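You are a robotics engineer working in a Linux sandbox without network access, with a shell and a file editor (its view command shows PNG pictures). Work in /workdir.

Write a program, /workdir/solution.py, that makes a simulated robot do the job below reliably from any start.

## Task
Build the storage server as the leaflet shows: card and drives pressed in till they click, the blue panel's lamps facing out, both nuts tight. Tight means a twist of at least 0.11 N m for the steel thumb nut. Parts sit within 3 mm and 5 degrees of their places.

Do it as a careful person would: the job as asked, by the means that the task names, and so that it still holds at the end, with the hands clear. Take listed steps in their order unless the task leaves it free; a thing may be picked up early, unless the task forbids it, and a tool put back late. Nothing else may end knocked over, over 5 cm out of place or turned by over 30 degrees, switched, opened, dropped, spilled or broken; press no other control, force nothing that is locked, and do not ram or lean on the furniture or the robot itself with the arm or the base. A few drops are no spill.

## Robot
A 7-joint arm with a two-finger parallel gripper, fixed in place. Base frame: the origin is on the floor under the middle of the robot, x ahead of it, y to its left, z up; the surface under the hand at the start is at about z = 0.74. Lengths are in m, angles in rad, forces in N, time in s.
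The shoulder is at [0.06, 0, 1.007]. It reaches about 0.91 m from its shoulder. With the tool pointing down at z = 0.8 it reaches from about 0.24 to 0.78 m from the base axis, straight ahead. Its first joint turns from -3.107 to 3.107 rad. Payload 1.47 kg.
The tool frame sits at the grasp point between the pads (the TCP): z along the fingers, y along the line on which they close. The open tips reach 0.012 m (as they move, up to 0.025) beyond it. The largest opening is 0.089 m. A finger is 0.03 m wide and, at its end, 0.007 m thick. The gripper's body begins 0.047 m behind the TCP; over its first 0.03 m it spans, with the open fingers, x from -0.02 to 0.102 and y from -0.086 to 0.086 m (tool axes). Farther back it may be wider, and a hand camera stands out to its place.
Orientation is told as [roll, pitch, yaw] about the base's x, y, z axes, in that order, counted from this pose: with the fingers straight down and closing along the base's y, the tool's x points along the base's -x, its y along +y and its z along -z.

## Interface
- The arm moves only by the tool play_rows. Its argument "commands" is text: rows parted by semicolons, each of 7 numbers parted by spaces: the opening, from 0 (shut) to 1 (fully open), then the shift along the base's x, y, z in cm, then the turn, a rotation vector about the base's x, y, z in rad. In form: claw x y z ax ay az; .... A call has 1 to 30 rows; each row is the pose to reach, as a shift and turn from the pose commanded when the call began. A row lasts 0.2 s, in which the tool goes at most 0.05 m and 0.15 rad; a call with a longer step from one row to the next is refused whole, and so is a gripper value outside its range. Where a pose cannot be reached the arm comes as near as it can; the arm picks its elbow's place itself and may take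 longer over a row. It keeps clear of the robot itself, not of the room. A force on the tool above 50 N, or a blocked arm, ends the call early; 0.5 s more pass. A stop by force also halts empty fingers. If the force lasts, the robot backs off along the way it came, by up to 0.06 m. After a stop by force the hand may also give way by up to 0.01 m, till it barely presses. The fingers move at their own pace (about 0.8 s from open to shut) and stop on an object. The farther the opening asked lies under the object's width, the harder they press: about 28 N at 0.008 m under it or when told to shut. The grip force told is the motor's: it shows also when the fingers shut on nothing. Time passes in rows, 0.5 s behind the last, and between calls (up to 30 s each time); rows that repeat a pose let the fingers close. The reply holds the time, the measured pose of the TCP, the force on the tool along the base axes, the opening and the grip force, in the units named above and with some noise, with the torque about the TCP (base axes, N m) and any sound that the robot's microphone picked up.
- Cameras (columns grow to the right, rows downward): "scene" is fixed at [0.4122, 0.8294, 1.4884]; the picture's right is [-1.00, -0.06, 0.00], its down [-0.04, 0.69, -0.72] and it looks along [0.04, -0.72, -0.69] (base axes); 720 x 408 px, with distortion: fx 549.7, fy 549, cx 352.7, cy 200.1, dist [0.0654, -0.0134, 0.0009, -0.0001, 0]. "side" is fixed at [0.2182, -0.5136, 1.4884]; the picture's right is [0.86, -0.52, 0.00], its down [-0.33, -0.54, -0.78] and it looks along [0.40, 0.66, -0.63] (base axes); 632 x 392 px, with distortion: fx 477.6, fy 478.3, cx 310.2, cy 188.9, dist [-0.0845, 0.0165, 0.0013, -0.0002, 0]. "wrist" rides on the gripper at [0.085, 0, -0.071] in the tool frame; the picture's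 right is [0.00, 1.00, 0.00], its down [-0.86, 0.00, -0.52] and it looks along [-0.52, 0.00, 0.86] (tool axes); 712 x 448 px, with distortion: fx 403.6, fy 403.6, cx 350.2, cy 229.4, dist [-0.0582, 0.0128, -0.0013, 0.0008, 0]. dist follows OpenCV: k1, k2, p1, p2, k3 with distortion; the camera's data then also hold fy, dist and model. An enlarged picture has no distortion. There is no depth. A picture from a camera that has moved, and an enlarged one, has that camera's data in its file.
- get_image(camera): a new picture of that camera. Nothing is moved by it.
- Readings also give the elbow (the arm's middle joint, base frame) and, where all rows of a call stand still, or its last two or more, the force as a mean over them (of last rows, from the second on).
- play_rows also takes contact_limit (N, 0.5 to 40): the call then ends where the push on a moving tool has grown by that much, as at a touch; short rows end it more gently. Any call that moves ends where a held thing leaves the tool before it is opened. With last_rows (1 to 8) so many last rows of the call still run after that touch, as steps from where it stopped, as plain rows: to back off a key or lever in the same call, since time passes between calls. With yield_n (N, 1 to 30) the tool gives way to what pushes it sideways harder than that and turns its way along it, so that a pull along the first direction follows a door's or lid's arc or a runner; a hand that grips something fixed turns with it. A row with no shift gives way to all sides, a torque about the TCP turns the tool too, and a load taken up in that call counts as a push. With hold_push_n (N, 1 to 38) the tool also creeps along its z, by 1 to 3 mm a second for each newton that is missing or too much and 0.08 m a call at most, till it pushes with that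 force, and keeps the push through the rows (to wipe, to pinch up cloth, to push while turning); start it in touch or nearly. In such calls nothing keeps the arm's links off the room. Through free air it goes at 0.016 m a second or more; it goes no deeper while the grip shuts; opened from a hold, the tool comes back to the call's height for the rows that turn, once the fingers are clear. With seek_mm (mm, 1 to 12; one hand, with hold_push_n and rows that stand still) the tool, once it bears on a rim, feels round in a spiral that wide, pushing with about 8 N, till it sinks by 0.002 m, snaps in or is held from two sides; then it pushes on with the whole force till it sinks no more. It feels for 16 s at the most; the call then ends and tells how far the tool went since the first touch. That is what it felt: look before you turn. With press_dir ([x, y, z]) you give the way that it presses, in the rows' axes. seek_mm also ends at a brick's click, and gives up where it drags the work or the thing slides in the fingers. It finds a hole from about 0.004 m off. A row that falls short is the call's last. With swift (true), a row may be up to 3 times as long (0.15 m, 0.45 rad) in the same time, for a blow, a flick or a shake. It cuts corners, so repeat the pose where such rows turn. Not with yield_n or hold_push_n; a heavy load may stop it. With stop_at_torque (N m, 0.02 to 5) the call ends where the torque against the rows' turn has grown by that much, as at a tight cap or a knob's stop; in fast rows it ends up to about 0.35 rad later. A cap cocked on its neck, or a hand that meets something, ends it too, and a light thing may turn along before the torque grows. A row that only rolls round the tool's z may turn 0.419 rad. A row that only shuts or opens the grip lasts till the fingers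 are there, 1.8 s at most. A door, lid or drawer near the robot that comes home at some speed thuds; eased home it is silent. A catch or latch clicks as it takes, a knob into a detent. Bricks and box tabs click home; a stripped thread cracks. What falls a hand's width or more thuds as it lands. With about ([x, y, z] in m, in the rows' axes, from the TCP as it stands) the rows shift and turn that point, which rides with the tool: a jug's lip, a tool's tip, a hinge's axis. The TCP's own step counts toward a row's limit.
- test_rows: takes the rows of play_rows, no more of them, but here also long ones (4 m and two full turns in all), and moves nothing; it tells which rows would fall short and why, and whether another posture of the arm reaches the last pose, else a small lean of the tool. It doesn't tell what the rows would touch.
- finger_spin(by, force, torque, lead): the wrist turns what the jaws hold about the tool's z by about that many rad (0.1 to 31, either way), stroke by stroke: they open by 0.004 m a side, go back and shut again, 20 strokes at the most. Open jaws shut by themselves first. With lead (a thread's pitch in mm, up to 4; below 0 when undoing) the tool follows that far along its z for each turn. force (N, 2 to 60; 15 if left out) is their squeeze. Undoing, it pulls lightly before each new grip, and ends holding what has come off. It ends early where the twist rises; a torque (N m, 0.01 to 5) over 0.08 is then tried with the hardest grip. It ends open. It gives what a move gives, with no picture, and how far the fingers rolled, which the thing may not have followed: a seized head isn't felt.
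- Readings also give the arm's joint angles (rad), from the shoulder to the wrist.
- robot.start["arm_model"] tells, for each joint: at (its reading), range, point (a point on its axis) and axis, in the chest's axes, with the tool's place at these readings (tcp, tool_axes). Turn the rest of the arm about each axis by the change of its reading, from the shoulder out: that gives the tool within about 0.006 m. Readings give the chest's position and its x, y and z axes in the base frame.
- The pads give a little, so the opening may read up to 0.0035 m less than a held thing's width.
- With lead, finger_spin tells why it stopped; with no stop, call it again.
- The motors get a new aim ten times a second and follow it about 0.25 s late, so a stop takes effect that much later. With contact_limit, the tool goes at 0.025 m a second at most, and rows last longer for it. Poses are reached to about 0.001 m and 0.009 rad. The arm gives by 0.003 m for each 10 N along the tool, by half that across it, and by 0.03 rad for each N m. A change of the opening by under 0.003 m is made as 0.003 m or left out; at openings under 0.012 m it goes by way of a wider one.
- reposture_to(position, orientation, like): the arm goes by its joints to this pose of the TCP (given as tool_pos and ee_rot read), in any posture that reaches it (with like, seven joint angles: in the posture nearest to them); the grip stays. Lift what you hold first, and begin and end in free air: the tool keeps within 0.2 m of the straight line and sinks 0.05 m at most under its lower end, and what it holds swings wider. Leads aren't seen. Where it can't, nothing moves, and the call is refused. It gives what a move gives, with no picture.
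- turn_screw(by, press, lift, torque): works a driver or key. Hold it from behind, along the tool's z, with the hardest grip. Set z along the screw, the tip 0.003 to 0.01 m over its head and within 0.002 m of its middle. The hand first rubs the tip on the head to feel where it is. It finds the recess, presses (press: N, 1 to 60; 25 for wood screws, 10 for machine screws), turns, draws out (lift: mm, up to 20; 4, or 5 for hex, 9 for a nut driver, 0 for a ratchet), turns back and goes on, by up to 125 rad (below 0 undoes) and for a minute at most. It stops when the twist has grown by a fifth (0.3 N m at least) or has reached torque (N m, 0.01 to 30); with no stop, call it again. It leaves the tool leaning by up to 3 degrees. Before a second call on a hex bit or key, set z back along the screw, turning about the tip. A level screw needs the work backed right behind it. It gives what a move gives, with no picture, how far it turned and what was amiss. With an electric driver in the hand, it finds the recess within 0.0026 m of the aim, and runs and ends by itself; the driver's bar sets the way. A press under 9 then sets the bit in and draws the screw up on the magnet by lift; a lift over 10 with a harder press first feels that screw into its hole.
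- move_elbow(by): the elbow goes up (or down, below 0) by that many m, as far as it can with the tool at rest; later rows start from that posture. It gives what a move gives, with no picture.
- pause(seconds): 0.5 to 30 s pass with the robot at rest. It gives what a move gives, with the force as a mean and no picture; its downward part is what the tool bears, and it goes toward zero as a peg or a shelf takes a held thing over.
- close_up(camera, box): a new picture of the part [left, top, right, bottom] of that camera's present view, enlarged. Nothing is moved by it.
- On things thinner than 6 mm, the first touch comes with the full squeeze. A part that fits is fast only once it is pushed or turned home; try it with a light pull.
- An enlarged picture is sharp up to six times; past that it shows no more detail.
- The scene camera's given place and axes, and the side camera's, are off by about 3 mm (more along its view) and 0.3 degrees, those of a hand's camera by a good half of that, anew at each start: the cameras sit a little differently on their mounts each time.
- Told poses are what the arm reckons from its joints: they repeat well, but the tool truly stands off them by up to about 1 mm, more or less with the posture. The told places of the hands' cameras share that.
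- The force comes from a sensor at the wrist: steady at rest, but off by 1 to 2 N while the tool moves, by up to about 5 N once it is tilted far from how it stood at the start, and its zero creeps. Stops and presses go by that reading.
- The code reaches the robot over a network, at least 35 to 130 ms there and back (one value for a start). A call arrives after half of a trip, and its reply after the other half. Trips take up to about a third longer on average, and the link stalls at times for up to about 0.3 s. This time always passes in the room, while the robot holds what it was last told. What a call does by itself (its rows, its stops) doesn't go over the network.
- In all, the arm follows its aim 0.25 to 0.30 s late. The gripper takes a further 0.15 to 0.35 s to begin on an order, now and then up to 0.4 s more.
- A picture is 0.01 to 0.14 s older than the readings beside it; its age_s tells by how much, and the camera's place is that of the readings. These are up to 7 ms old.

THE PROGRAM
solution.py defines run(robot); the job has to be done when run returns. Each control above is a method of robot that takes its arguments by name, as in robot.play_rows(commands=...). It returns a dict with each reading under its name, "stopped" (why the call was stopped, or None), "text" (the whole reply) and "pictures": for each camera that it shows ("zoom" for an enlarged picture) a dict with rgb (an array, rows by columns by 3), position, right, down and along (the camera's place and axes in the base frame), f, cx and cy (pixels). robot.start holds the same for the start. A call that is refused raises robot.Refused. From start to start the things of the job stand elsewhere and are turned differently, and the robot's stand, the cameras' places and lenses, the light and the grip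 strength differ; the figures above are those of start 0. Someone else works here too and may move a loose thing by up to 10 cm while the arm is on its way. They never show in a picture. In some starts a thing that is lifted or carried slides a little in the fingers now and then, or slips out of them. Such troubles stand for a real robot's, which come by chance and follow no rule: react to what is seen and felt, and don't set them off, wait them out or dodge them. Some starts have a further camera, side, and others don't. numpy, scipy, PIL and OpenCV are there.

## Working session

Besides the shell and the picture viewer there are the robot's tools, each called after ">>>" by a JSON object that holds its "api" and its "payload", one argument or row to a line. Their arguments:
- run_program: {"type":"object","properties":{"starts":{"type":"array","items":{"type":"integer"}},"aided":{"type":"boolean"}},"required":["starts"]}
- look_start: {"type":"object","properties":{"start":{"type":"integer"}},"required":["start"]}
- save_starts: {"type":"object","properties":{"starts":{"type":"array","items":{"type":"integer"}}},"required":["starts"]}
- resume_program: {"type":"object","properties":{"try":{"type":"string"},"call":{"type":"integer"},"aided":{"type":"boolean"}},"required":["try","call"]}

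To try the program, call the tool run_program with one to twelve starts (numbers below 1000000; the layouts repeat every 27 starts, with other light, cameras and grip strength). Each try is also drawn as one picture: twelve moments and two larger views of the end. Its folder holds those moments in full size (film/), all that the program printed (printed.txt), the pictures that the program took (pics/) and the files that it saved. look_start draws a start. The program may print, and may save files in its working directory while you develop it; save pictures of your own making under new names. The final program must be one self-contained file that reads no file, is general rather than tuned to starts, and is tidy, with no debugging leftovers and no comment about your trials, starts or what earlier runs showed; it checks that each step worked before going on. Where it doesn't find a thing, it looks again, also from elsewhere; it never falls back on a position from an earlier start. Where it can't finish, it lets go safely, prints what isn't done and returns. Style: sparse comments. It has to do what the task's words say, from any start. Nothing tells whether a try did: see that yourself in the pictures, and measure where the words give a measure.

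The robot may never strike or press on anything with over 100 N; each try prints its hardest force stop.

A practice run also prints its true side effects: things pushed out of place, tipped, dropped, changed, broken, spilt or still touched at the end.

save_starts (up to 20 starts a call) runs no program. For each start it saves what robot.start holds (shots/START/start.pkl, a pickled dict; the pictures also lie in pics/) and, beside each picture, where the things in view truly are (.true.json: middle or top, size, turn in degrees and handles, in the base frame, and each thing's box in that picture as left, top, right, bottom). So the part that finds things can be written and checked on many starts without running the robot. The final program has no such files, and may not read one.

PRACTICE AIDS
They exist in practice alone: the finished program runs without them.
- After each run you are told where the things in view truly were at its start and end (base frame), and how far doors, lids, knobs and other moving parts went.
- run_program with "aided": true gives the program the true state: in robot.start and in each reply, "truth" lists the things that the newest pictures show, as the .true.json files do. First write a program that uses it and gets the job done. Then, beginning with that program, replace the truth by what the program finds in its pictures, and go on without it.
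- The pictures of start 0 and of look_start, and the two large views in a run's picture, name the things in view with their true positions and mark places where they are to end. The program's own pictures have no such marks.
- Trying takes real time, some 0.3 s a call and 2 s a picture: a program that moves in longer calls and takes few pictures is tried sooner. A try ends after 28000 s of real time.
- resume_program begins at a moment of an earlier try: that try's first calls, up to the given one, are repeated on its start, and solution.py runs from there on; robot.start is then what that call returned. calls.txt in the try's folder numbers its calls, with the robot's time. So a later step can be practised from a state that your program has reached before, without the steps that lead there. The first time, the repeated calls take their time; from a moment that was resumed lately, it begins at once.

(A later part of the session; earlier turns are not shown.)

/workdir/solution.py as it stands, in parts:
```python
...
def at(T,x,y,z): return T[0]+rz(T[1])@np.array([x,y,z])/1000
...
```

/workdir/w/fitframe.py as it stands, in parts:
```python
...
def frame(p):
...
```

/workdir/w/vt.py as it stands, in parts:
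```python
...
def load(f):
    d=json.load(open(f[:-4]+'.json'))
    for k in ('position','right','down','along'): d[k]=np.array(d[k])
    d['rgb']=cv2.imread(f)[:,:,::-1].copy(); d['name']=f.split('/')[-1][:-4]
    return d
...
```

```bash
cd /workdir; cat w/fitrack.py w/fitsmall.py w/fitfing.py w/lay.py w/plan.py w/mont.py; sed -n 1,60p w/base.py; python3 -c "
import pickle
for f in ('fpar3','rpar','spar'): print({k:round(float(v),2) for k,v in pickle.load(open('w/'+f+'.pkl','rb')).items()})"
```

```text
from fitlib import *
import types,pickle
P=pics('010'); P={i:p for i,p in P.items() if 4<=i<=78}
sp=pickle.load(open('spar.pkl','rb'))
par={'m%d'%k:sp['m%d'%k] for k in range(6)}
par.update(ax=618.5,ay=270,ayaw=-93.5,aw=93.5,al=125.7,bx=718.3,by=-163.7,byaw=-90,bw=84,bl=72.7,rz=7.5)
parts=dict(fan=(40,7.5,0,80),scr=(40,1.5,0,96),card=(42,0.8,10,58),d0=(4.75,35,0,100),d1=(4.75,35,0,100),d2=(4.75,35,0,100),d3=(4.75,35,0,100),fr=(54.5,1.5,0,111),ve=(54.5,1.5,0,111),s0=(72.5,1.5,0,111),s1=(72.5,1.5,0,111))
pos=dict(fan=(-47,88.5),scr=(47,88.5),card=(0,-103),d0=(66,-11),d1=(22,-11),d2=(-22,-11),d3=(-66,-11),fr=(0,-55.5),ve=(0,-18.5),s0=(0,18.5),s1=(0,55.5))
for k,v in parts.items():
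    par.update({k+'x':pos[k][0],k+'y':pos[k][1],k+'rx':0,k+'ry':0})
    par.update({k+'w':v[0],k+'t':v[1],k+'b':v[2],k+'h':v[3]})
par['cardrx']=2
def build(p):
    A=T(p['ax']/1000,p['ay']/1000,0.74,np.radians(p['ayaw'])); B=T(p['bx']/1000,p['by']/1000,0.74,np.radians(p['byaw']))
    O=[([block(-p['aw'],p['aw'],-p['al'],p['al'],0,p['rz'])],A),([block(-p['bw'],p['bw'],-p['bl'],p['bl'],0,p['rz'])],B)]
    for k in parts:
        R,t=B if k in('fr','ve','s0','s1') else A
        r,o=T(p[k+'x']/1000,p[k+'y']/1000,0.008,0,np.radians(p[k+'rx']),np.radians(p[k+'ry']))
        w,th,b,h=[p[k+s] for s in 'wtbh']; S=[block(-w,w,-th,th,b,h)]
        if k=='fan': S=[block(-w,w,-th,th,b,h,0)]
        O.append((S,(R@r,R@o+t)))
    return O
if __name__=='__main__':
    W=[i for i in P if 'dist' in P[i]]; Z=[i for i in P if i not in W and P[i]['f']<1500]
    base='ax ay ayaw aw al bx by byaw bw bl'.split()+[k+s for k in parts for s in ('x','y')]
    lean=[k+('ry' if k[0]=='d' else 'rx') for k in parts]
    joint(build,par,base,P,W,4,0.004,iters=3); joint(build,par,base+lean+['m%d'%i for i in range(6)],P,W+Z,3,0.004,iters=3)
    joint(build,par,base+lean+['rz','cardb']+[k+s for k in parts for s in 'wth'],P,W+Z,3,0.004,iters=3)
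    show(build,par,P,[5,14,8,25,15,64],'m1.png',2,1.1); pickle.dump(par,open('rpar.pkl','wb'))
from fitlib import *
import types,pickle
par=dict(m0=-2,m1=0,m2=2.8,m3=-1.5,m4=3,m5=-0.5,z=740,lx=526.5,ly=-174,lyaw=0.5,cx=343,cy=107,cyaw=33,n1x=418,n1y=-141,n2x=415,n2y=0,
 bx=67,by=85,lt=3,hx=60,hy=78,hr=3.3,hw=6.8,hl=45,hz=28,hb=20,cl=50,cw=11,ch=15,cz=8,cn=5.3,pitch=24.7,nh=2.6,nr=8.0,nz=14)
def build(p):
    p=types.SimpleNamespace(**p)
    L=[block(-p.bx,p.bx,-p.by,p.by,0,p.lt),block(-p.hw,p.hw,-p.hl,p.hl,p.hb,p.hz),line(circ(p.hx,p.hy,p.lt,p.hr)),line(circ(-p.hx,-p.hy,p.lt,p.hr))]
    L+=[block(-p.hw,p.hw,s*(p.hl-12),s*p.hl,p.lt,p.hb) for s in (-1,1)]
    C=[block(-p.cl,p.cl,-p.cw,p.cw,p.cz,p.ch)]
    xs=[-p.cl]+[(k-1.5)*p.pitch+s*p.cn for k in range(4) for s in (-1,1)]+[p.cl]
    C+=[block(xs[2*k],xs[2*k+1],-p.cw,p.cw,0,p.cz) for k in range(5)]
    N=[line(circ(0,0,p.nz,p.nh,12)),line(circ(0,0,p.nz,p.nr,24))]
    z=p.z/1000
    return [(L,T(p.lx/1000,p.ly/1000,z,np.radians(p.lyaw))),(C,T(p.cx/1000,p.cy/1000,z,np.radians(p.cyaw))),(N,T(p.n1x/1000,p.n1y/1000,z,0)),(N,T(p.n2x/1000,p.n2y/1000,z,0))]
P=pics('010'); P={i:p for i,p in P.items() if 80<=i<=126 and i not in (98,99)}
if __name__=='__main__':
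    W=[i for i in P if 'dist' in P[i]]; Z=[i for i in P if i not in W and P[i]['f']<1500]
    base=['m%d'%i for i in range(6)]+'lx ly lyaw cx cy cyaw n1x n1y n2x n2y'.split()
    joint(build,par,base,P,W,5,0.002,iters=4); joint(build,par,base,P,W+Z,4,0.002)
    joint(build,par,base+'lt hx hy hr hw hl hz cl cw cn cz nh nr'.split(),P,list(P),lambda p:3+p['f']/500,0.0015,iters=4)
    joint(build,par,base+'lt hx hy hr hw hl hz cl cw cn cz nh nr pitch ch hb'.split(),P,list(P),3,0.0015,iters=4)
    show(build,par,P,[82,83,97,111,116,121,100,107,90],'m1.png',3,0.93); pickle.dump(par,open('spar.pkl','wb'))
from fitlib import *
import pickle,types
P=pics('010'); P={i:P[i] for i in (129,132,134,136,139,141,143)}
W={129:88.9,132:44.7,134:22.9,136:9.6,139:2.9,141:0,143:0}
par={'m%d'%k:v for k,v in enumerate([-1.5,-0.7,2.6,-2.7,1.1,-0.2])}
par.update(tip=25,fw=15,t=7,pad=1.5,pw=13,s=20,t2=13,fw2=15,dy=0,dx=0)
def reach(w): return np.sqrt(55**2-(w/2-9)**2)-54.26
CR=np.array([[0,1,0],[-0.856,0,-0.517],[-0.517,0,0.856]]).T
def tool(p):
    R=np.c_[p['right'],p['down'],p['along']]@CR.T; return R,p['position']-R@np.array([.085,0,-.0705])
def model(p,w):
    p=types.SimpleNamespace(**p); z=p.tip+reach(w); S=[]
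    for s in (-1,1):
        y=w/2*s+p.dy
        S+=[block(-p.fw,p.fw+p.dx,y+s*p.pad,y+s*p.t,z-60,z),block(-p.fw2,p.fw2,y+s*p.t,y+s*p.t2,z-60,z-p.s),block(-p.pw,p.pw,y,y+s*p.pad,z-38,z-1)]
    return S
ims=[]
for i in (129,132,136,143):
    pic=fix(P[i],[par['m%d'%k] for k in range(6)]); ims.append(draw(pic,model(par,W[i]),tool(P[i]),(),2 if i!=143 else 1)[(500 if i!=143 else 0):])
cv2.imwrite('m1.png',np.vstack([np.pad(m,((0,0),(0,1424-m.shape[1]),(0,0))) for m in ims]))
import json,glob,pickle,numpy as np
def rz(a): c,s=np.cos(a),np.sin(a); return np.array([[c,-s],[s,c]])
def things(s):
    out=[]
    for f in sorted(glob.glob(f'/workdir/shots/{s}/pics/*.true.json')):
        d=json.load(open(f)); d=d if isinstance(d,list) else d['things']
        for t in d:
            if not any(t['name']==o['name'] and np.allclose(t['centre'],o['centre'],atol=0.004) for o in out): out.append(t)
    return out
def rmax(z): return 0.076+np.sqrt(0.645**2-(z+0.247-1.007)**2)
def rad(p): return np.hypot(p[0]-0.06,p[1])
if __name__=='__main__':
  for s in range(27):
    T=things(s); g=lambda n:[t for t in T if t['name']==n]
    o='%2d'%s
    for n,lab in (('server fan','fan'),('dust screen','scr'),('hard drive','drv'),('front panel','fr'),('vented panel','ve'),('side panel','side'),('server lid','lid'),('drive comb','comb'),('steel thumb nut','nut')):
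        v=[(rad(t['centre'])-rmax(t['foot_top_z'][1]+0.013))*1000 for t in g(n)]
        v=sorted(v)[::-1][:2 if lab=='side' else 1]
        o+=' %s %s'%(lab,','.join('%4d'%x if x>-15 else '   .' for x in v))
    F=g('server frame')
    if F:
        F=F[0]; c=np.array(F['centre'][:2]); R=rz(np.radians(F['yaw']))
        pan=max(rad(c+R@p) for p in ((0,.078),(0,-.078),(.06,0),(-.06,0)))-rmax(0.992)
        nut=max(rad(c+R@p) for p in ((.06,.078),(-.06,-.078)))-rmax(0.91)
        o+=' | F %.3f %.3f %4d az %4d pan %4d nut %4d'%(*c,F['yaw'],np.degrees(np.arctan2(c[1],c[0]-.06)),pan*1000,nut*1000)
    print(o)
from lay import *
import cv2
from mont import mont
def scene(s):
    T=things(s); g=lambda n:[t for t in T if t['name']==n]; O=[]
    P=lambda t:(np.array(t['centre'][:2]),np.radians(t['yaw']))
    f=g('server fan')[0]; c,y=P(f); O.append(('A',c-rz(y)@[-.047,.088],y,(.0945,.127)))
    f=g('front panel')[0]; c,y=P(f); O.append(('B',c-rz(y)@[0,-.0555],y,(.0845,.0725)))
    for t in T: O.append((t['name'],*P(t),(t['size'][0]/2,t['size'][1]/2)))
    return O
if __name__=='__main__':
  ims=[]
  for s in range(27):
    O=scene(s); side=s in (10,20,22,25,26); Q=rz(np.pi/2 if side else 0)
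    im=np.full((330,440,3),255,np.uint8); px=lambda p:(int(220-(Q@p)[1]*480+50),int(330-((Q@p)[0]-0.27)*480))
    cv2.circle(im,px(np.array([.06,0])),int(.716*480),(0,160,0),1); cv2.circle(im,px(np.array([.06,0])),int(.678*480),(200,160,0),1)
    for n,c,y,h in O:
        pts=np.array([px(c+rz(y)@[a*h[0],b*h[1]]) for a,b in ((-1,-1),(1,-1),(1,1),(-1,1))])
        col={'A':(200,100,255),'B':(200,100,255),'drive comb':(0,0,255),'steel thumb nut':(255,0,0),'server lid':(120,120,120)}.get(n,(0,0,0))
        cv2.polylines(im,[pts],True,col,2 if 'nut' in n else 1)
        if 'frame' in n: cv2.line(im,px(c),px(c+rz(y)@[0,-.08]),col)
    cv2.putText(im,str(s),(5,320),0,0.8,(0,0,0),2); ims.append(im)
  ims.append(ims[0]*0); cv2.imwrite('m1.png',np.vstack([np.hstack(ims[i:i+4]) for i in range(0,16,4)])); cv2.imwrite('m2.png',np.vstack([np.hstack(ims[i:i+4]) for i in range(16,28,4)]))
import sys, cv2, numpy as np
def mont(files, cols, out, scale=1.0, labels=None):
    ims=[cv2.imread(f) if isinstance(f,str) else f for f in files]
    ims=[cv2.resize(i,None,fx=scale,fy=scale,interpolation=cv2.INTER_AREA if scale<1 else cv2.INTER_CUBIC) for i in ims]
    h=max(i.shape[0] for i in ims); w=max(i.shape[1] for i in ims)
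    rows=(len(ims)+cols-1)//cols
    M=np.zeros((rows*h,cols*w,3),np.uint8)
    for k,i in enumerate(ims):
        r,c=divmod(k,cols); M[r*h:r*h+i.shape[0],c*w:c*w+i.shape[1]]=i
        if labels: cv2.putText(M,str(labels[k]),(c*w+4,r*h+18),0,0.6,(0,255,255),2)
    cv2.imwrite(out,M)
if __name__=='__main__':
    mont(sys.argv[4:],int(sys.argv[2]),sys.argv[1],float(sys.argv[3]),[f.split('/')[-1][:-4] for f in sys.argv[4:]])
import numpy as np, cv2, json, pickle
from scipy.spatial.transform import Rotation as Rot
R0=np.diag([-1.,1,-1])
def rz(a): return Rot.from_euler('z',a).as_matrix()
def pose_of(r):
    return np.array(r['tool_pos'],float), Rot.from_euler('xyz',r['ee_rot']).as_matrix()@R0
def ori(yaw=0,pitch=0,roll=0):
    return Rot.from_euler('xyz',[roll,pitch,yaw]).as_matrix()@R0
class Arm:
    def __init__(s,robot):
        s.r=robot; s.last=robot.start; s.p,s.R=pose_of(robot.start); s.g=min(1,robot.start['width']/0.089)
    def go(s,p=None,R=None,g=None,step=0.045,turn=0.14,hold=0,**kw):
        p=s.p if p is None else np.array(p,float); R=s.R if R is None else R; g=s.g if g is None else g
        while True:
            d=p-s.p; w=Rot.from_matrix(R@s.R.T).as_rotvec()
            n=max(1,int(np.ceil(max(np.linalg.norm(d)/step,np.linalg.norm(w)/turn))))
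            m=min(n,30-hold)
            fr=[k/n for k in range(1,m+1)]+([1]*hold if m==n else [])
            rows=';'.join('%.4f '%g+' '.join('%.4f'%v for v in d*f*100)+' '+' '.join('%.5f'%v for v in w*f) for f in fr)
            s.last=s.r.play_rows(commands=rows,**kw); s.g=g
            if s.last['stopped']:
                s.p,s.R=pose_of(s.last); return s.last
            s.p=s.p+d*m/n; s.R=Rot.from_rotvec(w*m/n).as_matrix()@s.R
            if m==n: return s.last
def proj(pic,P):
    d=np.asarray(P,float)-pic['position']; z=d@pic['along']; x=d@pic['right']/z; y=d@pic['down']/z
    if 'dist' in pic:
        k1,k2,p1,p2,k3=pic['dist']; r2=x*x+y*y; s=1+k1*r2+k2*r2*r2
        x,y=x*s+2*p1*x*y+p2*(r2+2*x*x),y*s+p1*(r2+2*y*y)+2*p2*x*y
    return np.stack([pic['cx']+pic['f']*x,pic['cy']+pic.get('fy',pic['f'])*y],-1)
CAM=np.array([0.085,0,-0.071]); LOOK=np.array([-0.5157,0,0.8568])
def look(a,robot,P,dist,yaw,pitch,zoom=(),**kw):
    R=ori(yaw,pitch); p=np.array(P)-R@LOOK*dist-R@CAM
    r=a.go(p,R,hold=1,**kw)
    g=robot.get_image(camera='wrist'); pic=g['pictures']['wrist']
    print('look',np.round(p,3),r['tool_pos'],r['ee_rot'],r['joint angles'],r["joints allow a turn about the tool's z of"] if "joints allow a turn about the tool's z of" in r else '')
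    for Q,z in zoom:
        u,v=proj(pic,Q); w,h=356/z,224/z
        u=np.clip(u,w,712-w); v=np.clip(v,h,448-h)
        robot.close_up(camera='wrist',box=[int(u-w),int(v-h),int(u+w),int(v+h)])
    return g
{'m0': -2.44, 'm1': 0.52, 'm2': 2.19, 'm3': -0.18, 'm4': 3.86, 'm5': -8.42, 'x': 551.84, 'y': 48.89, 'z': 741.93, 'yaw': 6.58, 'bx': 66.78, 'by': 84.71, 'bz': 10.35, 'px': 60.0, 'py': 78.0, 'core': 5.01, 'pz': 123.11, 'fin': 5.48, 'gr': 1.92, 'c': 0.97, 'h': 2.17, 'stud': 134.14, 'pitch': 24.06, 'fl': 4.74, 'flz': 14.09, 'cw': 1.32, 'cy0': -33.96, 'cy1': 1.91, 'cz': 19.01, 'dy': -5.96, 'dl': 35.45, 'dw': 5.09, 'wall': 3.04, 'dz': 50.77, 'dd': 5.05, 'gc': 0.95, 'gh': 2.11, 'fy': 47.12, 'fw': 7.89, 'fx': 40.5, 'fd': 4.99, 'fz': 40.71, 'sy': 66.11, 'sw': 1.86, 'sx': 40.51, 'sd': 5.01, 'sz': 55.87, 'ky': -60.16, 'kx0': -23.02, 'kx1': 23.29, 'kw': 4.15, 'kz': 20.79, 'ki': 1.97, 'kj': 1.73, 'pcx': 53.11, 'pc0': -66.81, 'pc1': 43.17}
{'m0': -1.0, 'm1': -0.64, 'm2': 2.34, 'm3': -2.34, 'm4': -0.37, 'm5': -0.75, 'ax': 618.87, 'ay': 270.45, 'ayaw': -93.46, 'aw': 94.69, 'al': 127.19, 'bx': 718.37, 'by': -163.18, 'byaw': -89.86, 'bw': 84.63, 'bl': 72.46, 'rz': 7.06, 'fanx': -47.19, 'fany': 88.03, 'fanrx': -0.0, 'fanry': 0.0, 'fanw': 39.99, 'fant': 7.51, 'fanb': 0.0, 'fanh': 80.08, 'scrx': 46.99, 'scry': 87.99, 'scrrx': -0.02, 'scrry': 0.0, 'scrw': 40.07, 'scrt': 1.52, 'scrb': 0.0, 'scrh': 95.89, 'cardx': -0.1, 'cardy': -102.1, 'cardrx': 1.75, 'cardry': 0.0, 'cardw': 41.98, 'cardt': 0.9, 'cardb': 8.5, 'cardh': 58.27, 'd0x': 66.0, 'd0y': -12.09, 'd0rx': 0.0, 'd0ry': 0.07, 'd0w': 4.41, 'd0t': 34.77, 'd0b': 0.0, 'd0h': 99.77, 'd1x': 21.87, 'd1y': -12.01, 'd1rx': 0.0, 'd1ry': 0.12, 'd1w': 4.5, 'd1t': 34.73, 'd1b': 0.0, 'd1h': 99.7, 'd2x': -22.14, 'd2y': -12.12, 'd2rx': 0.0, 'd2ry': 0.08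, 'd2w': 4.5, 'd2t': 34.81, 'd2b': 0.0, 'd2h': 99.57, 'd3x': -66.19, 'd3y': -12.21, 'd3rx': 0.0, 'd3ry': 0.07, 'd3w': 4.57, 'd3t': 34.77, 'd3b': 0.0, 'd3h': 99.85, 'frx': 0.22, 'fry': -55.53, 'frrx': 0.12, 'frry': 0.0, 'frw': 54.53, 'frt': 1.49, 'frb': 0.0, 'frh': 111.09, 'vex': 0.25, 'vey': -18.83, 'verx': -0.1, 'very': 0.0, 'vew': 54.56, 'vet': 1.61, 'veb': 0.0, 'veh': 111.23, 's0x': 0.27, 's0y': 18.41, 's0rx': -0.01, 's0ry': 0.0, 's0w': 72.57, 's0t': 1.55, 's0b': 0.0, 's0h': 111.2, 's1x': 0.36, 's1y': 55.54, 's1rx': 0.03, 's1ry': 0.0, 's1w': 72.59, 's1t': 1.52, 's1b': 0.0, 's1h': 111.17}
{'m0': -1.93, 'm1': -0.73, 'm2': 2.91, 'm3': -3.07, 'm4': 2.5, 'm5': 0.39, 'z': 740.0, 'lx': 526.57, 'ly': -173.17, 'lyaw': 0.5, 'cx': 342.82, 'cy': 107.23, 'cyaw': 32.68, 'n1x': 418.34, 'n1y': -140.24, 'n2x': 415.51, 'n2y': 0.66, 'bx': 67.0, 'by': 85.0, 'lt': 2.84, 'hx': 60.06, 'hy': 78.1, 'hr': 3.32, 'hw': 6.77, 'hl': 44.6, 'hz': 26.4, 'hb': 19.74, 'cl': 49.95, 'cw': 10.9, 'ch': 14.39, 'cz': 3.72, 'cn': 5.87, 'pitch': 24.42, 'nh': 2.84, 'nr': 8.28, 'nz': 14.0}
```

View /workdir/start0/pics/000_scene.png

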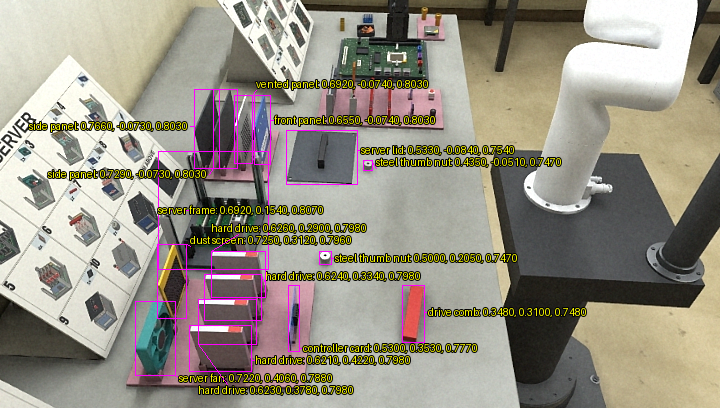

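```bash
cd /workdir/w; python3 plan.py; python3 lay.py; python3 - <<'E'
import pickle
d=pickle.load(open('/workdir/shots/10/start.pkl','rb'))
print({k:(v if k not in('pictures','text','arm_model') else '..') for k,v in d.items()})
print({k:{a:b for a,b in v.items() if a!='rgb'} for k,v in d['pictures'].items()})
print(d['arm_model'])
E
```

```text
 0 fan   60 scr   20 drv  -11 fr    . ve    . side   -1,   . lid    . comb    . nut    . | F 0.692 0.154    0 az   13 pan   31 nut   26
 1 fan   72 scr   32 drv    0 fr    . ve    . side    .,   . lid    . comb    . nut    . | F 0.668 0.099  -99 az    9 pan   12 nut  -27
 2 fan   47 scr   -5 drv  -11 fr    . ve    . side    0,   . lid    . comb    . nut   13 | F 0.605 0.212  -96 az   21 pan  -22 nut  -70
 3 fan    3 scr    . drv    . fr    . ve    . side   57,  20 lid    . comb    . nut    . | F 0.685 0.091  177 az    8 pan   12 nut    5
 4 fan   39 scr   -8 drv    . fr    . ve    . side   10,   . lid    . comb    . nut    . | F 0.652 0.127   -1 az   12 pan  -13 nut  -18
 5 fan   26 scr   -4 drv    . fr    . ve    . side   18,   . lid    . comb    . nut    . | F 0.665 0.024 -100 az    2 pan    4 nut  -30
 6 fan    4 scr    . drv    . fr    . ve    . side   20,   . lid    . comb    . nut    . | F 0.551 0.048    6 az    5 pan -124 nut -145
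 7 fan   34 scr    0 drv    . fr    . ve   -9 side   61,  26 lid    . comb    . nut    . | F 0.667 0.038  -76 az    3 pan    7 nut   -6
 8 fan   18 scr    . drv    . fr    . ve    . side   -9,   . lid    . comb    . nut    . | F 0.651 0.166  -87 az   15 pan   12 nut  -22
 9 fan    . scr    . drv    . fr    . ve    . side   20,   . lid    . comb    . nut    . | F 0.669 0.049  -98 az    4 pan    9 nut  -25
10 fan   67 scr   28 drv   -5 fr    . ve    . side   15,   . lid    . comb    . nut    . | F 0.208 -0.564  171 az  -75 pan  -22 nut  -67
11 fan   11 scr  -14 drv    . fr    . ve    . side    4,   . lid    . comb    . nut   -7 | F 0.628 0.126 -100 az   12 pan  -23 nut  -66
12 fan   27 scr   -1 drv    . fr    . ve    . side   51,  17 lid    . comb    . nut    . | F 0.741 0.057   90 az    4 pan   83 nut   55
13 fan   55 scr   16 drv    . fr    . ve    . side   -6,   . lid    . comb    . nut    . | F 0.665 0.135   59 az   12 pan    0 nut  -60
14 fan   67 scr   28 drv   -5 fr    . ve    . side    .,   . lid    . comb    . nut  137 | F 0.664 0.158  -86 az   14 pan   23 nut   -9
15 fan   75 scr   33 drv    5 fr    . ve    . side    .,   . lid    . comb    . nut    . | F 0.598 0.158  -95 az   16 pan  -43 nut  -86
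16 fan   40 scr    8 drv    . fr    . ve    . side    0,   . lid    . comb    . nut    . | F 0.598 0.134    1 az   13 pan  -64 nut  -69
17 fan   30 scr    . drv    . fr    . ve    . side    .,   . lid    . comb    . nut    . | F 0.661 0.209   94 az   19 pan   34 nut   -3
18 fan   52 scr    9 drv  -14 fr    . ve    . side    4,   . lid    . comb    . nut    . | F 0.619 0.157  -83 az   15 pan  -19 nut  -50
19 fan   68 scr   22 drv    3 fr    . ve    . side   -5,   . lid    . comb    . nut    . | F 0.602 0.190 -101 az   19 pan  -34 nut  -85
20 fan   73 scr   38 drv   -1 fr    . ve    . side   15,   . lid    . comb    . nut    . | F 0.209 -0.576  173 az  -75 pan   -9 nut  -52
21 fan   19 scr   -5 drv    . fr    . ve    . side   52,  15 lid    . comb    . nut    . | F 0.705 0.087  -83 az    7 pan   51 nut   27
22 fan   50 scr   14 drv    . fr    . ve    . side   15,   . lid    . comb    . nut    . | F 0.217 -0.586    1 az  -75 pan    4 nut  -31
23 fan   38 scr   -2 drv    . fr    . ve    . side    .,   . lid    . comb    . nut    . | F 0.688 0.137   -3 az   12 pan   22 nut   20
24 fan   59 scr   25 drv    . fr    . ve    . side   31,  -5 lid    . comb    . nut    . | F 0.709 0.093   -2 az    8 pan   36 nut   28
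25 fan   59 scr   19 drv  -11 fr    . ve    . side   15,   . lid    . comb    . nut    . | F 0.214 -0.595  180 az  -75 pan   12 nut  -23
26 fan   60 scr    7 drv    2 fr    . ve    . side    3,   . lid    . comb    . nut    . | F 0.245 -0.628   86 az  -73 pan   33 nut   36
{'stopped': None, 'text': '..', 'clock': 0.0, 'tool_pos': [-0.0323, -0.4716, 1.0224], 'ee_rot': [0.0, 0.0, 0.0], 'force': [0.0, 0.0, 0.0], 'moment': [0.0, 0.0, 0.0], 'width': 0.0888, 'grasp_force': 0.2, 'joint angles': [-1.766, 0.007, 0.003, 1.873, 0.0, 1.262, 1.377], 'elbow': [0.0487, -0.054, 1.3], 'chest position': [-0.0001, -0.0001, 1.0071], 'chest axes': [[1.0, 0.0, 0.0], [0.0, 1.0, 0.0], [0.0, 0.0, 1.0]], 'pictures': '..', 'arm_model': '..'}
{'scene': {'position': array([ 0.8341, -0.0972,  1.4966]), 'right': array([-0.5928,  0.8054,  0.    ]), 'down': array([ 0.5055,  0.3721, -0.7785]), 'along': array([-0.627 , -0.4614, -0.6277]), 'f': 549.7, 'cx': 352.7, 'cy': 200.1, 'fy': 549.0, 'dist': array([ 0.0654, -0.0134,  0.0009, -0.0001,  0.    ]), 'model': 'radial', 'age_s': 0.037}, 'wrist': {'position': array([-0.1175, -0.4713,  1.0928]), 'right': array([-1.8e-03,  1.0e+00, -1.0e-04]), 'down': array([0.8554, 0.0016, 0.5181]), 'along': array([ 0.5181,  0.0009, -0.8554]), 'f': 403.6, 'cx': 350.2, 'cy': 229.4, 'fy': 403.6, 'dist': array([-0.0582,  0.0128, -0.0013,  0.0008,  0.    ]), 'model': 'radial', 'age_s': 0.023}, 'side': {'position': array([0.9742, 0.4513, 2.1214]), 'right': array([-0.7925,  0.6099,  0.    ]), 'down': array([ 0.4368,  0.5675, -0.698 ]), 'along': array([-0.4257, -0.5531, -0.7161]), 'f': 496.6, 'cx': 310.2, 'cy': 188.9, 'fy': 497.3, 'dist': array([-0.0845,  0.0165,  0.0013, -0.0002,  0.    ]), 'model': 'radial', 'age_s': 0.048}}
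{'at': [-1.76697, 0.00768, 0.00297, 1.87221, -0.00035, 1.2624, 1.37724], 'range': [[-3.05433, 3.05433], [-2.02458, 2.05949], [-3.05433, 3.05433], [-0.05236, 3.15905], [-3.05433, 3.05433], [-1.65806, 3.10669], [-3.05433, 3.05433]], 'point': [[0.06, 0.0, 0.0], [0.06, 0.0, 0.0], [0.0596, -0.0022, 0.293], [0.0495, -0.0537, 0.2926], [-0.0177, -0.397, 0.2623], [-0.0177, -0.397, 0.2623], [-0.0323, -0.4716, 0.1652]], 'axis': [[0.0, 0.0, 1.0], [0.9808, -0.1949, 0.0], [-0.0015, -0.0075, 1.0], [0.9814, -0.192, 0.0], [-0.1829, -0.9349, -0.3041], [0.9814, -0.1919, -0.0003], [-0.0002, 0.0006, -1.0]], 'slides': [False, False, False, False, False, False, False], 'tcp': [-0.0323, -0.4715, 0.0154], 'tool_axes': [[-1.0, -0.0005, 0.0002], [-0.0005, 1.0, 0.0006], [-0.0002, 0.0006, -1.0]]}
```

View /workdir/w/m1.png

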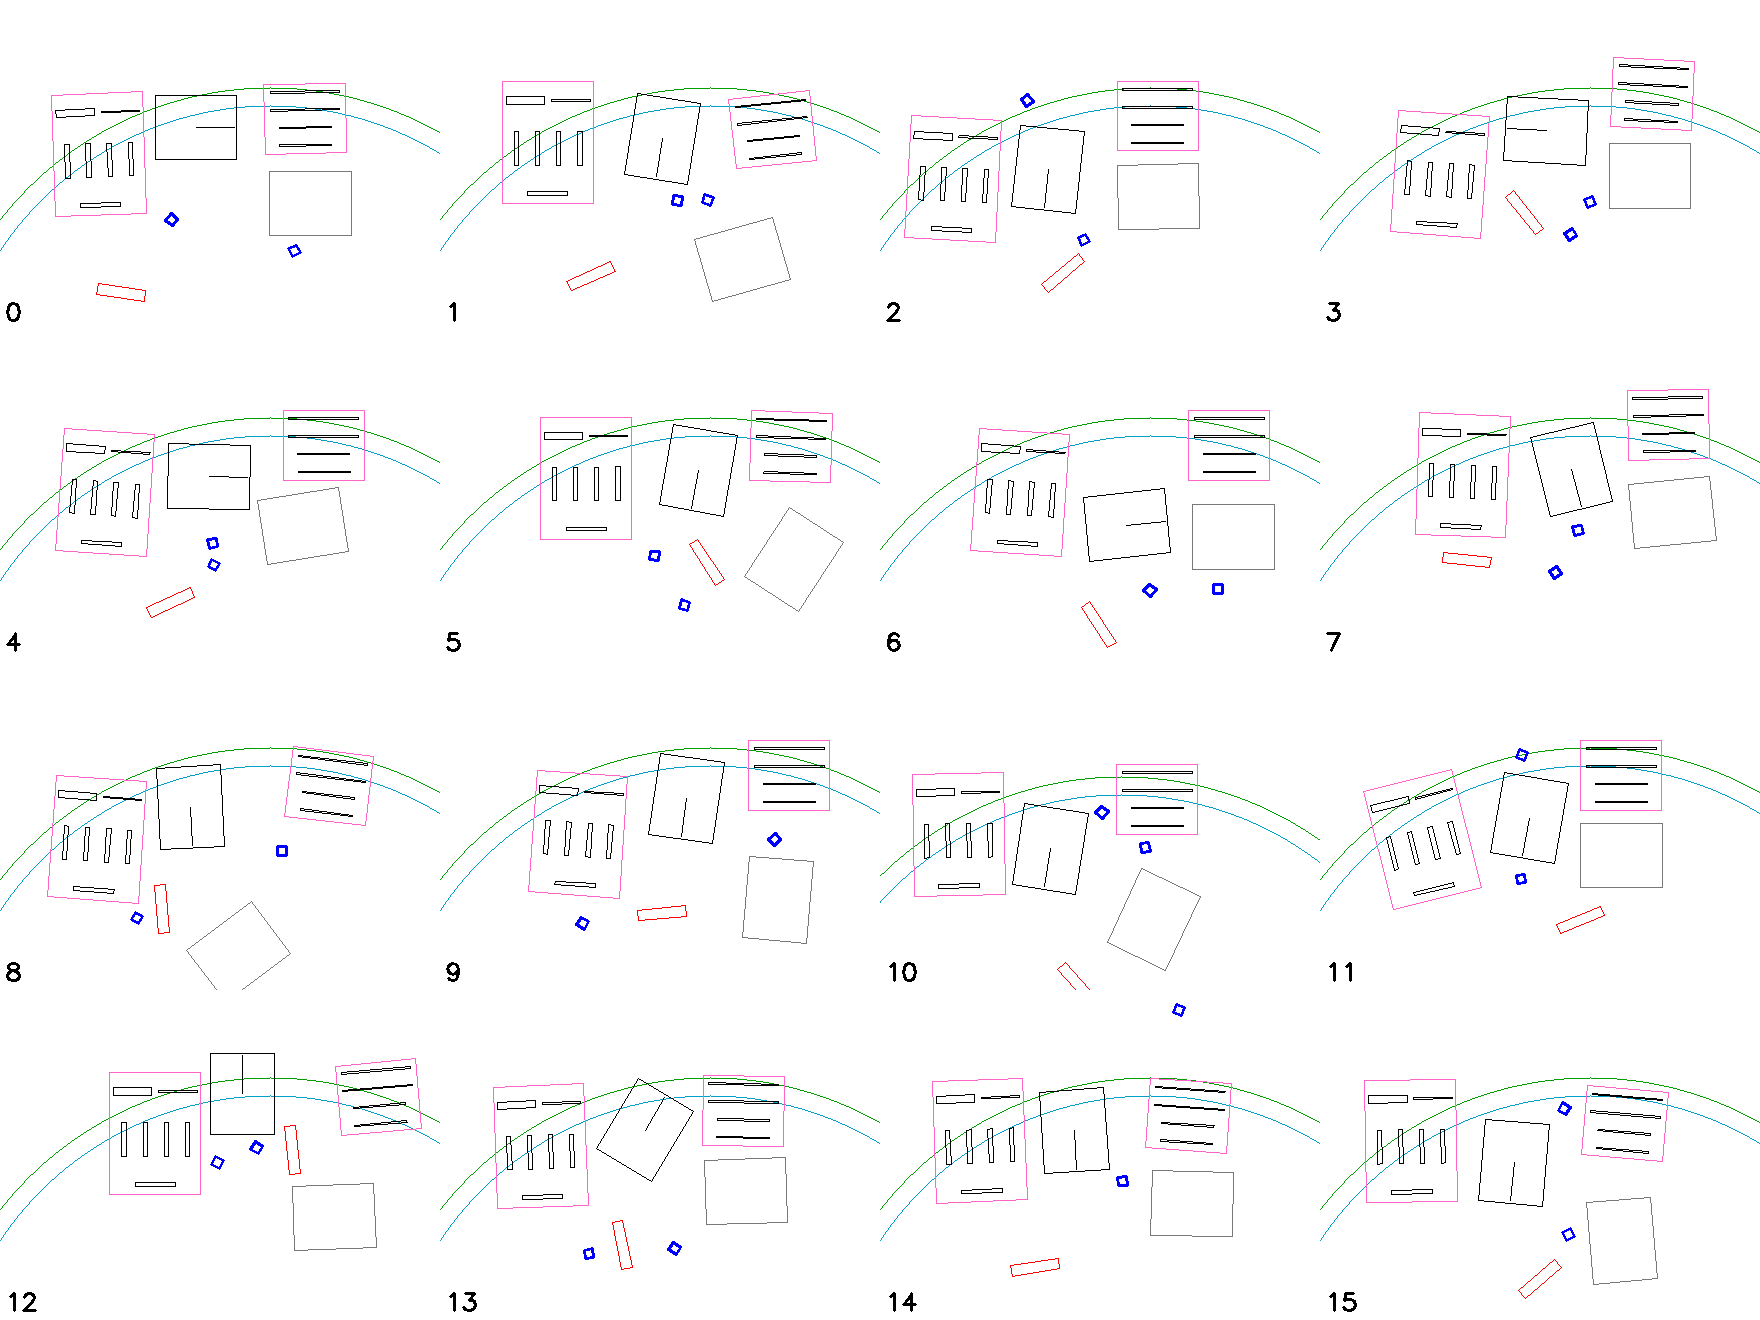

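View /workdir/w/m2.png

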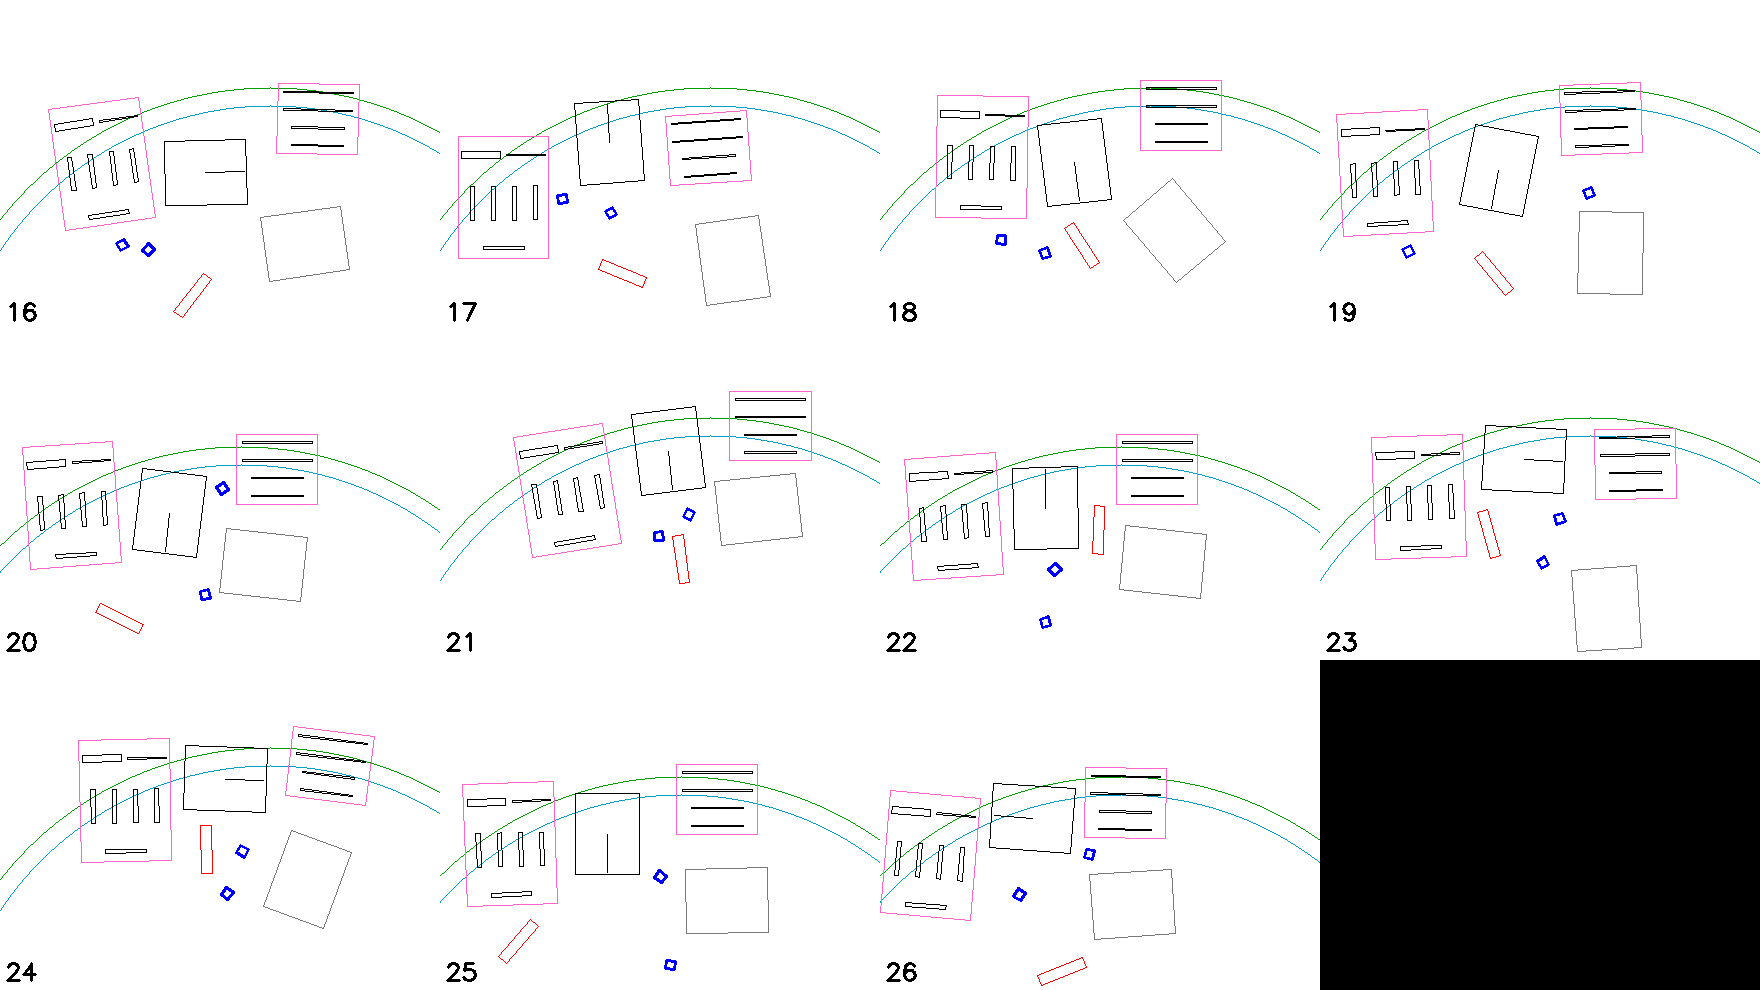

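```bash
mkdir -p /workdir/s && cd /workdir/s && cat > a_geom.py <<'E'
"""Builds the storage server. Lengths are in mm and poses are 4 x 4 matrices in the base frame."""
import itertools

import cv2
import numpy as np
from scipy.spatial.transform import Rotation

UP = np.array([0.0, 0.0, 1.0])
DOWN = np.diag([-1.0, 1.0, -1.0, 1.0])
SHOULDER = np.array([60.0, 0.0, 1007.0])
inv, norm, rad = np.linalg.inv, np.linalg.norm, np.radians


class Trouble(Exception):
    pass


# ---------------------------------------------------------------- geometry

def pose(x=0.0, y=0.0, z=0.0, yaw=0.0):
    c, s = np.cos(yaw), np.sin(yaw)
    return np.array([[c, -s, 0, x], [s, c, 0, y], [0, 0, 1, z], [0, 0, 0, 1]], float)


def turn(vector):
    T = np.eye(4)
    T[:3, :3] = Rotation.from_rotvec(vector).as_matrix()
    return T


def rotvec(T):
    return Rotation.from_matrix(T[:3, :3]).as_rotvec()


def apply(T, points):
    return np.asarray(points, float) @ T[:3, :3].T + T[:3, 3]


def raised(T, dz):
    return pose(z=dz) @ T


def turned_about(T, point, vector):
    return pose(*point) @ turn(vector) @ pose(*-np.asarray(point, float)) @ T


def blend(A, B, f):
    T = turn(f * rotvec(B @ inv(A))) @ A
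    T[:3, 3] = A[:3, 3] + f * (B[:3, 3] - A[:3, 3])
    return T


def wrap(angle):
    return (angle + np.pi) % (2 * np.pi) - np.pi


def yaw_of(T):
    return np.arctan2(-T[0, 1], T[1, 1])


def bearing(p):
    return np.arctan2(p[1] - SHOULDER[1], p[0] - SHOULDER[0])


def radius(p):
    return np.hypot(p[0] - SHOULDER[0], p[1] - SHOULDER[1])


def polar(r, az, z):
    return np.array([SHOULDER[0] + r * np.cos(az), SHOULDER[1] + r * np.sin(az), z])


def outward(az):
    """Axis about which the fingers swing away from the robot."""
    return np.array([np.sin(az), -np.cos(az), 0.0])


def slack(T):
    """How far the arm is from being stretched straight with the tool at T."""
    wrist = T[:3, 3] - 247 * T[:3, 2] - SHOULDER
    across = wrist - T[:3, 2] * (wrist @ T[:3, 2])
    return 645 - norm(wrist - 76 * across / norm(across))


def tilt_and_spin(T):
    """The tool's tilt from straight down, and its spin counted from the last joint's dead spot."""
    axis = np.cross(-UP, T[:3, 2])
    tilt = axis / max(norm(axis), 1e-9) * np.arctan2(norm(axis), -T[2, 2])
    return tilt, (yaw_of(turn(-tilt) @ T) - bearing(T[:3, 3])) % (2 * np.pi)


def spin_room(T):
    return np.pi - abs(tilt_and_spin(T)[1] - np.pi)


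def leaned(T, pivot, margin=5):
    """T, swung outward about the pivot as far as the reach makes necessary."""
    for angle in np.arange(0, 1.0, 0.02):
        Q = turned_about(T, pivot, angle * outward(bearing(pivot)))
        if slack(Q) > margin:
            break
    return Q

E
cat > b_arm.py <<'E'

# ---------------------------------------------------------------- the arm

class Arm:
    """Keeps the commanded pose (aim) apart from the measured one (at)."""

    def __init__(self, robot):
        self.robot = robot
        self.read(robot.start)
        self.aim, self.opening = self.at, self.width

    def read(self, reply):
        self.reply, self.text = reply, reply.get('text', '')
        self.at = pose(*1000 * np.array(reply['tool_pos']))
        self.at[:3, :3] = Rotation.from_euler('xyz', reply['ee_rot']).as_matrix() @ DOWN[:3, :3]
        self.width, self.force = 1000 * reply['width'], np.array(reply['force'], float)

    def play(self, path, **options):
        """Runs along the poses; False if the arm stopped on the way."""
        for first in range(0, len(path), 30):
            part, claw = path[first:first + 30], np.clip(self.opening / 89, 0, 1)
            rows = [(claw, *(T[:3, 3] - self.aim[:3, 3]) / 10, *rotvec(T @ inv(self.aim))) for T in part]
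            self.read(self.robot.play_rows(
                commands=';'.join(' '.join('%.5f' % v for v in row) for row in rows), **options))
            if 'on the row' in self.text or self.reply['stopped'] or 'short' in self.text:
                self.aim = self.at
                return False
            self.aim = part[-1]
        return True

    def line(self, T, step=40.0, rest=0, **options):
        start, way = self.aim, T[:3, 3] - self.aim[:3, 3]
        n = max(1, int(np.ceil(max(norm(way) / step, norm(rotvec(T @ inv(start))) / 0.14))))
        done = self.play([blend(start, T, k / n) for k in range(1, n + 1)] + [T] * rest, **options)
        return done

    def grip(self, opening):
        self.opening = opening
        self.play([self.aim] * 3)

    def travel(self, goal, floor, tip=(0, 0, 25)):
        """Goes up, over and down, with the point tip (tool frame) no lower than floor on the way over."""
        def state(T):
            p, (tilt, spin) = apply(T, tip), tilt_and_spin(T)
            return np.array([*p, *tilt[:2], spin + wrap(bearing(T[:3, 3]) - bearing(p))])

        def tool(s):
            T = turn([s[3], s[4], 0]) @ pose(yaw=s[5] + bearing(s)) @ DOWN
            return leaned(pose(*s[:3]) @ T @ pose(*-np.array(tip, float)), s[:3], min(5, slack(goal) - 1))

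        a, b = state(self.aim), state(goal)
        stops = [a, np.r_[a[:2], max(a[2], floor), a[3:]], np.r_[b[:2], max(b[2], floor), b[3:]], b]
        path = [self.aim]
        for u, v in zip(stops, stops[1:]):
            n = int(np.ceil(max(norm(v[:3] - u[:3]) / 30, norm(v[3:] - u[3:]) / 0.11)))
            for T in [tool(u + (v - u) * k / n) for k in range(1, n + 1)] + [tool(v)] * (n > 0):
                last = path[-1]
                m = max(1, int(np.ceil(max(norm(T[:3, 3] - last[:3, 3]) / 48, norm(rotvec(T @ inv(last))) / 0.145))))
                path += [blend(last, T, k / m) for k in range(1, m + 1)]
        return self.play(path[1:] + [goal])

    def unfold(self, T):
        """Takes the posture with the elbow straight up, at T."""
        euler = Rotation.from_matrix((T @ DOWN)[:3, :3]).as_euler('xyz')
        like = [bearing(T[:3, 3]), 0, 0, 1.8, 0, 1.5, np.pi - tilt_and_spin(T)[1]]
        self.read(self.robot.reposture_to(position=list(T[:3, 3] / 1000), orientation=list(euler), like=like))
        self.aim = T

E
cat > x_collect.py <<'E'
CAMERA = np.array([[0, -0.856, -0.517, 85], [1, 0, 0, 0], [0, -0.517, 0.856, -70.5], [0, 0, 0, 1]])
def overhead(p):
    az=bearing(p); T=turn(0.543*outward(az))@pose(yaw=az+np.pi)@DOWN
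    return pose(*p)@T@pose(*-CAMERA[:3,3])
def run(robot):
    a=Arm(robot); s=robot.start['pictures']['scene']; c=1000*s['position']; aim=c+s['along']*(740-c[2])/s['along'][2]; az=bearing(aim)
    a.line(raised(a.aim,max(0,1080-a.aim[2,3])))
    a.unfold(pose(*polar(450,az,1100),az+np.pi)@DOWN); print(a.reply['joint angles'],a.reply['clock'])
    F=None
    for r,d in ((400,-22),(620,-32),(620,0),(620,32),(400,22)):
        ok=a.travel(overhead(polar(r,az+rad(d),1230)),0); g=robot.get_image(camera='wrist'); print(ok,a.reply['joint angles'],a.reply['clock'])
        for t in g['truth']:
            if t['name']=='server frame': F=t
    p=1000*np.array([*F['centre'][:2],0.96]); az=bearing(p)
    T=leaned(pose(*p,az+np.pi)@DOWN,p)
    for k in (-2.0,0,2.0):
        ok=a.travel(T@pose(yaw=k),900); robot.get_image(camera='wrist'); print(ok,a.reply['joint angles'],a.reply['clock'])
E
cat a_geom.py b_arm.py x_collect.py > ../solution.py
```

```text
(no output)
```

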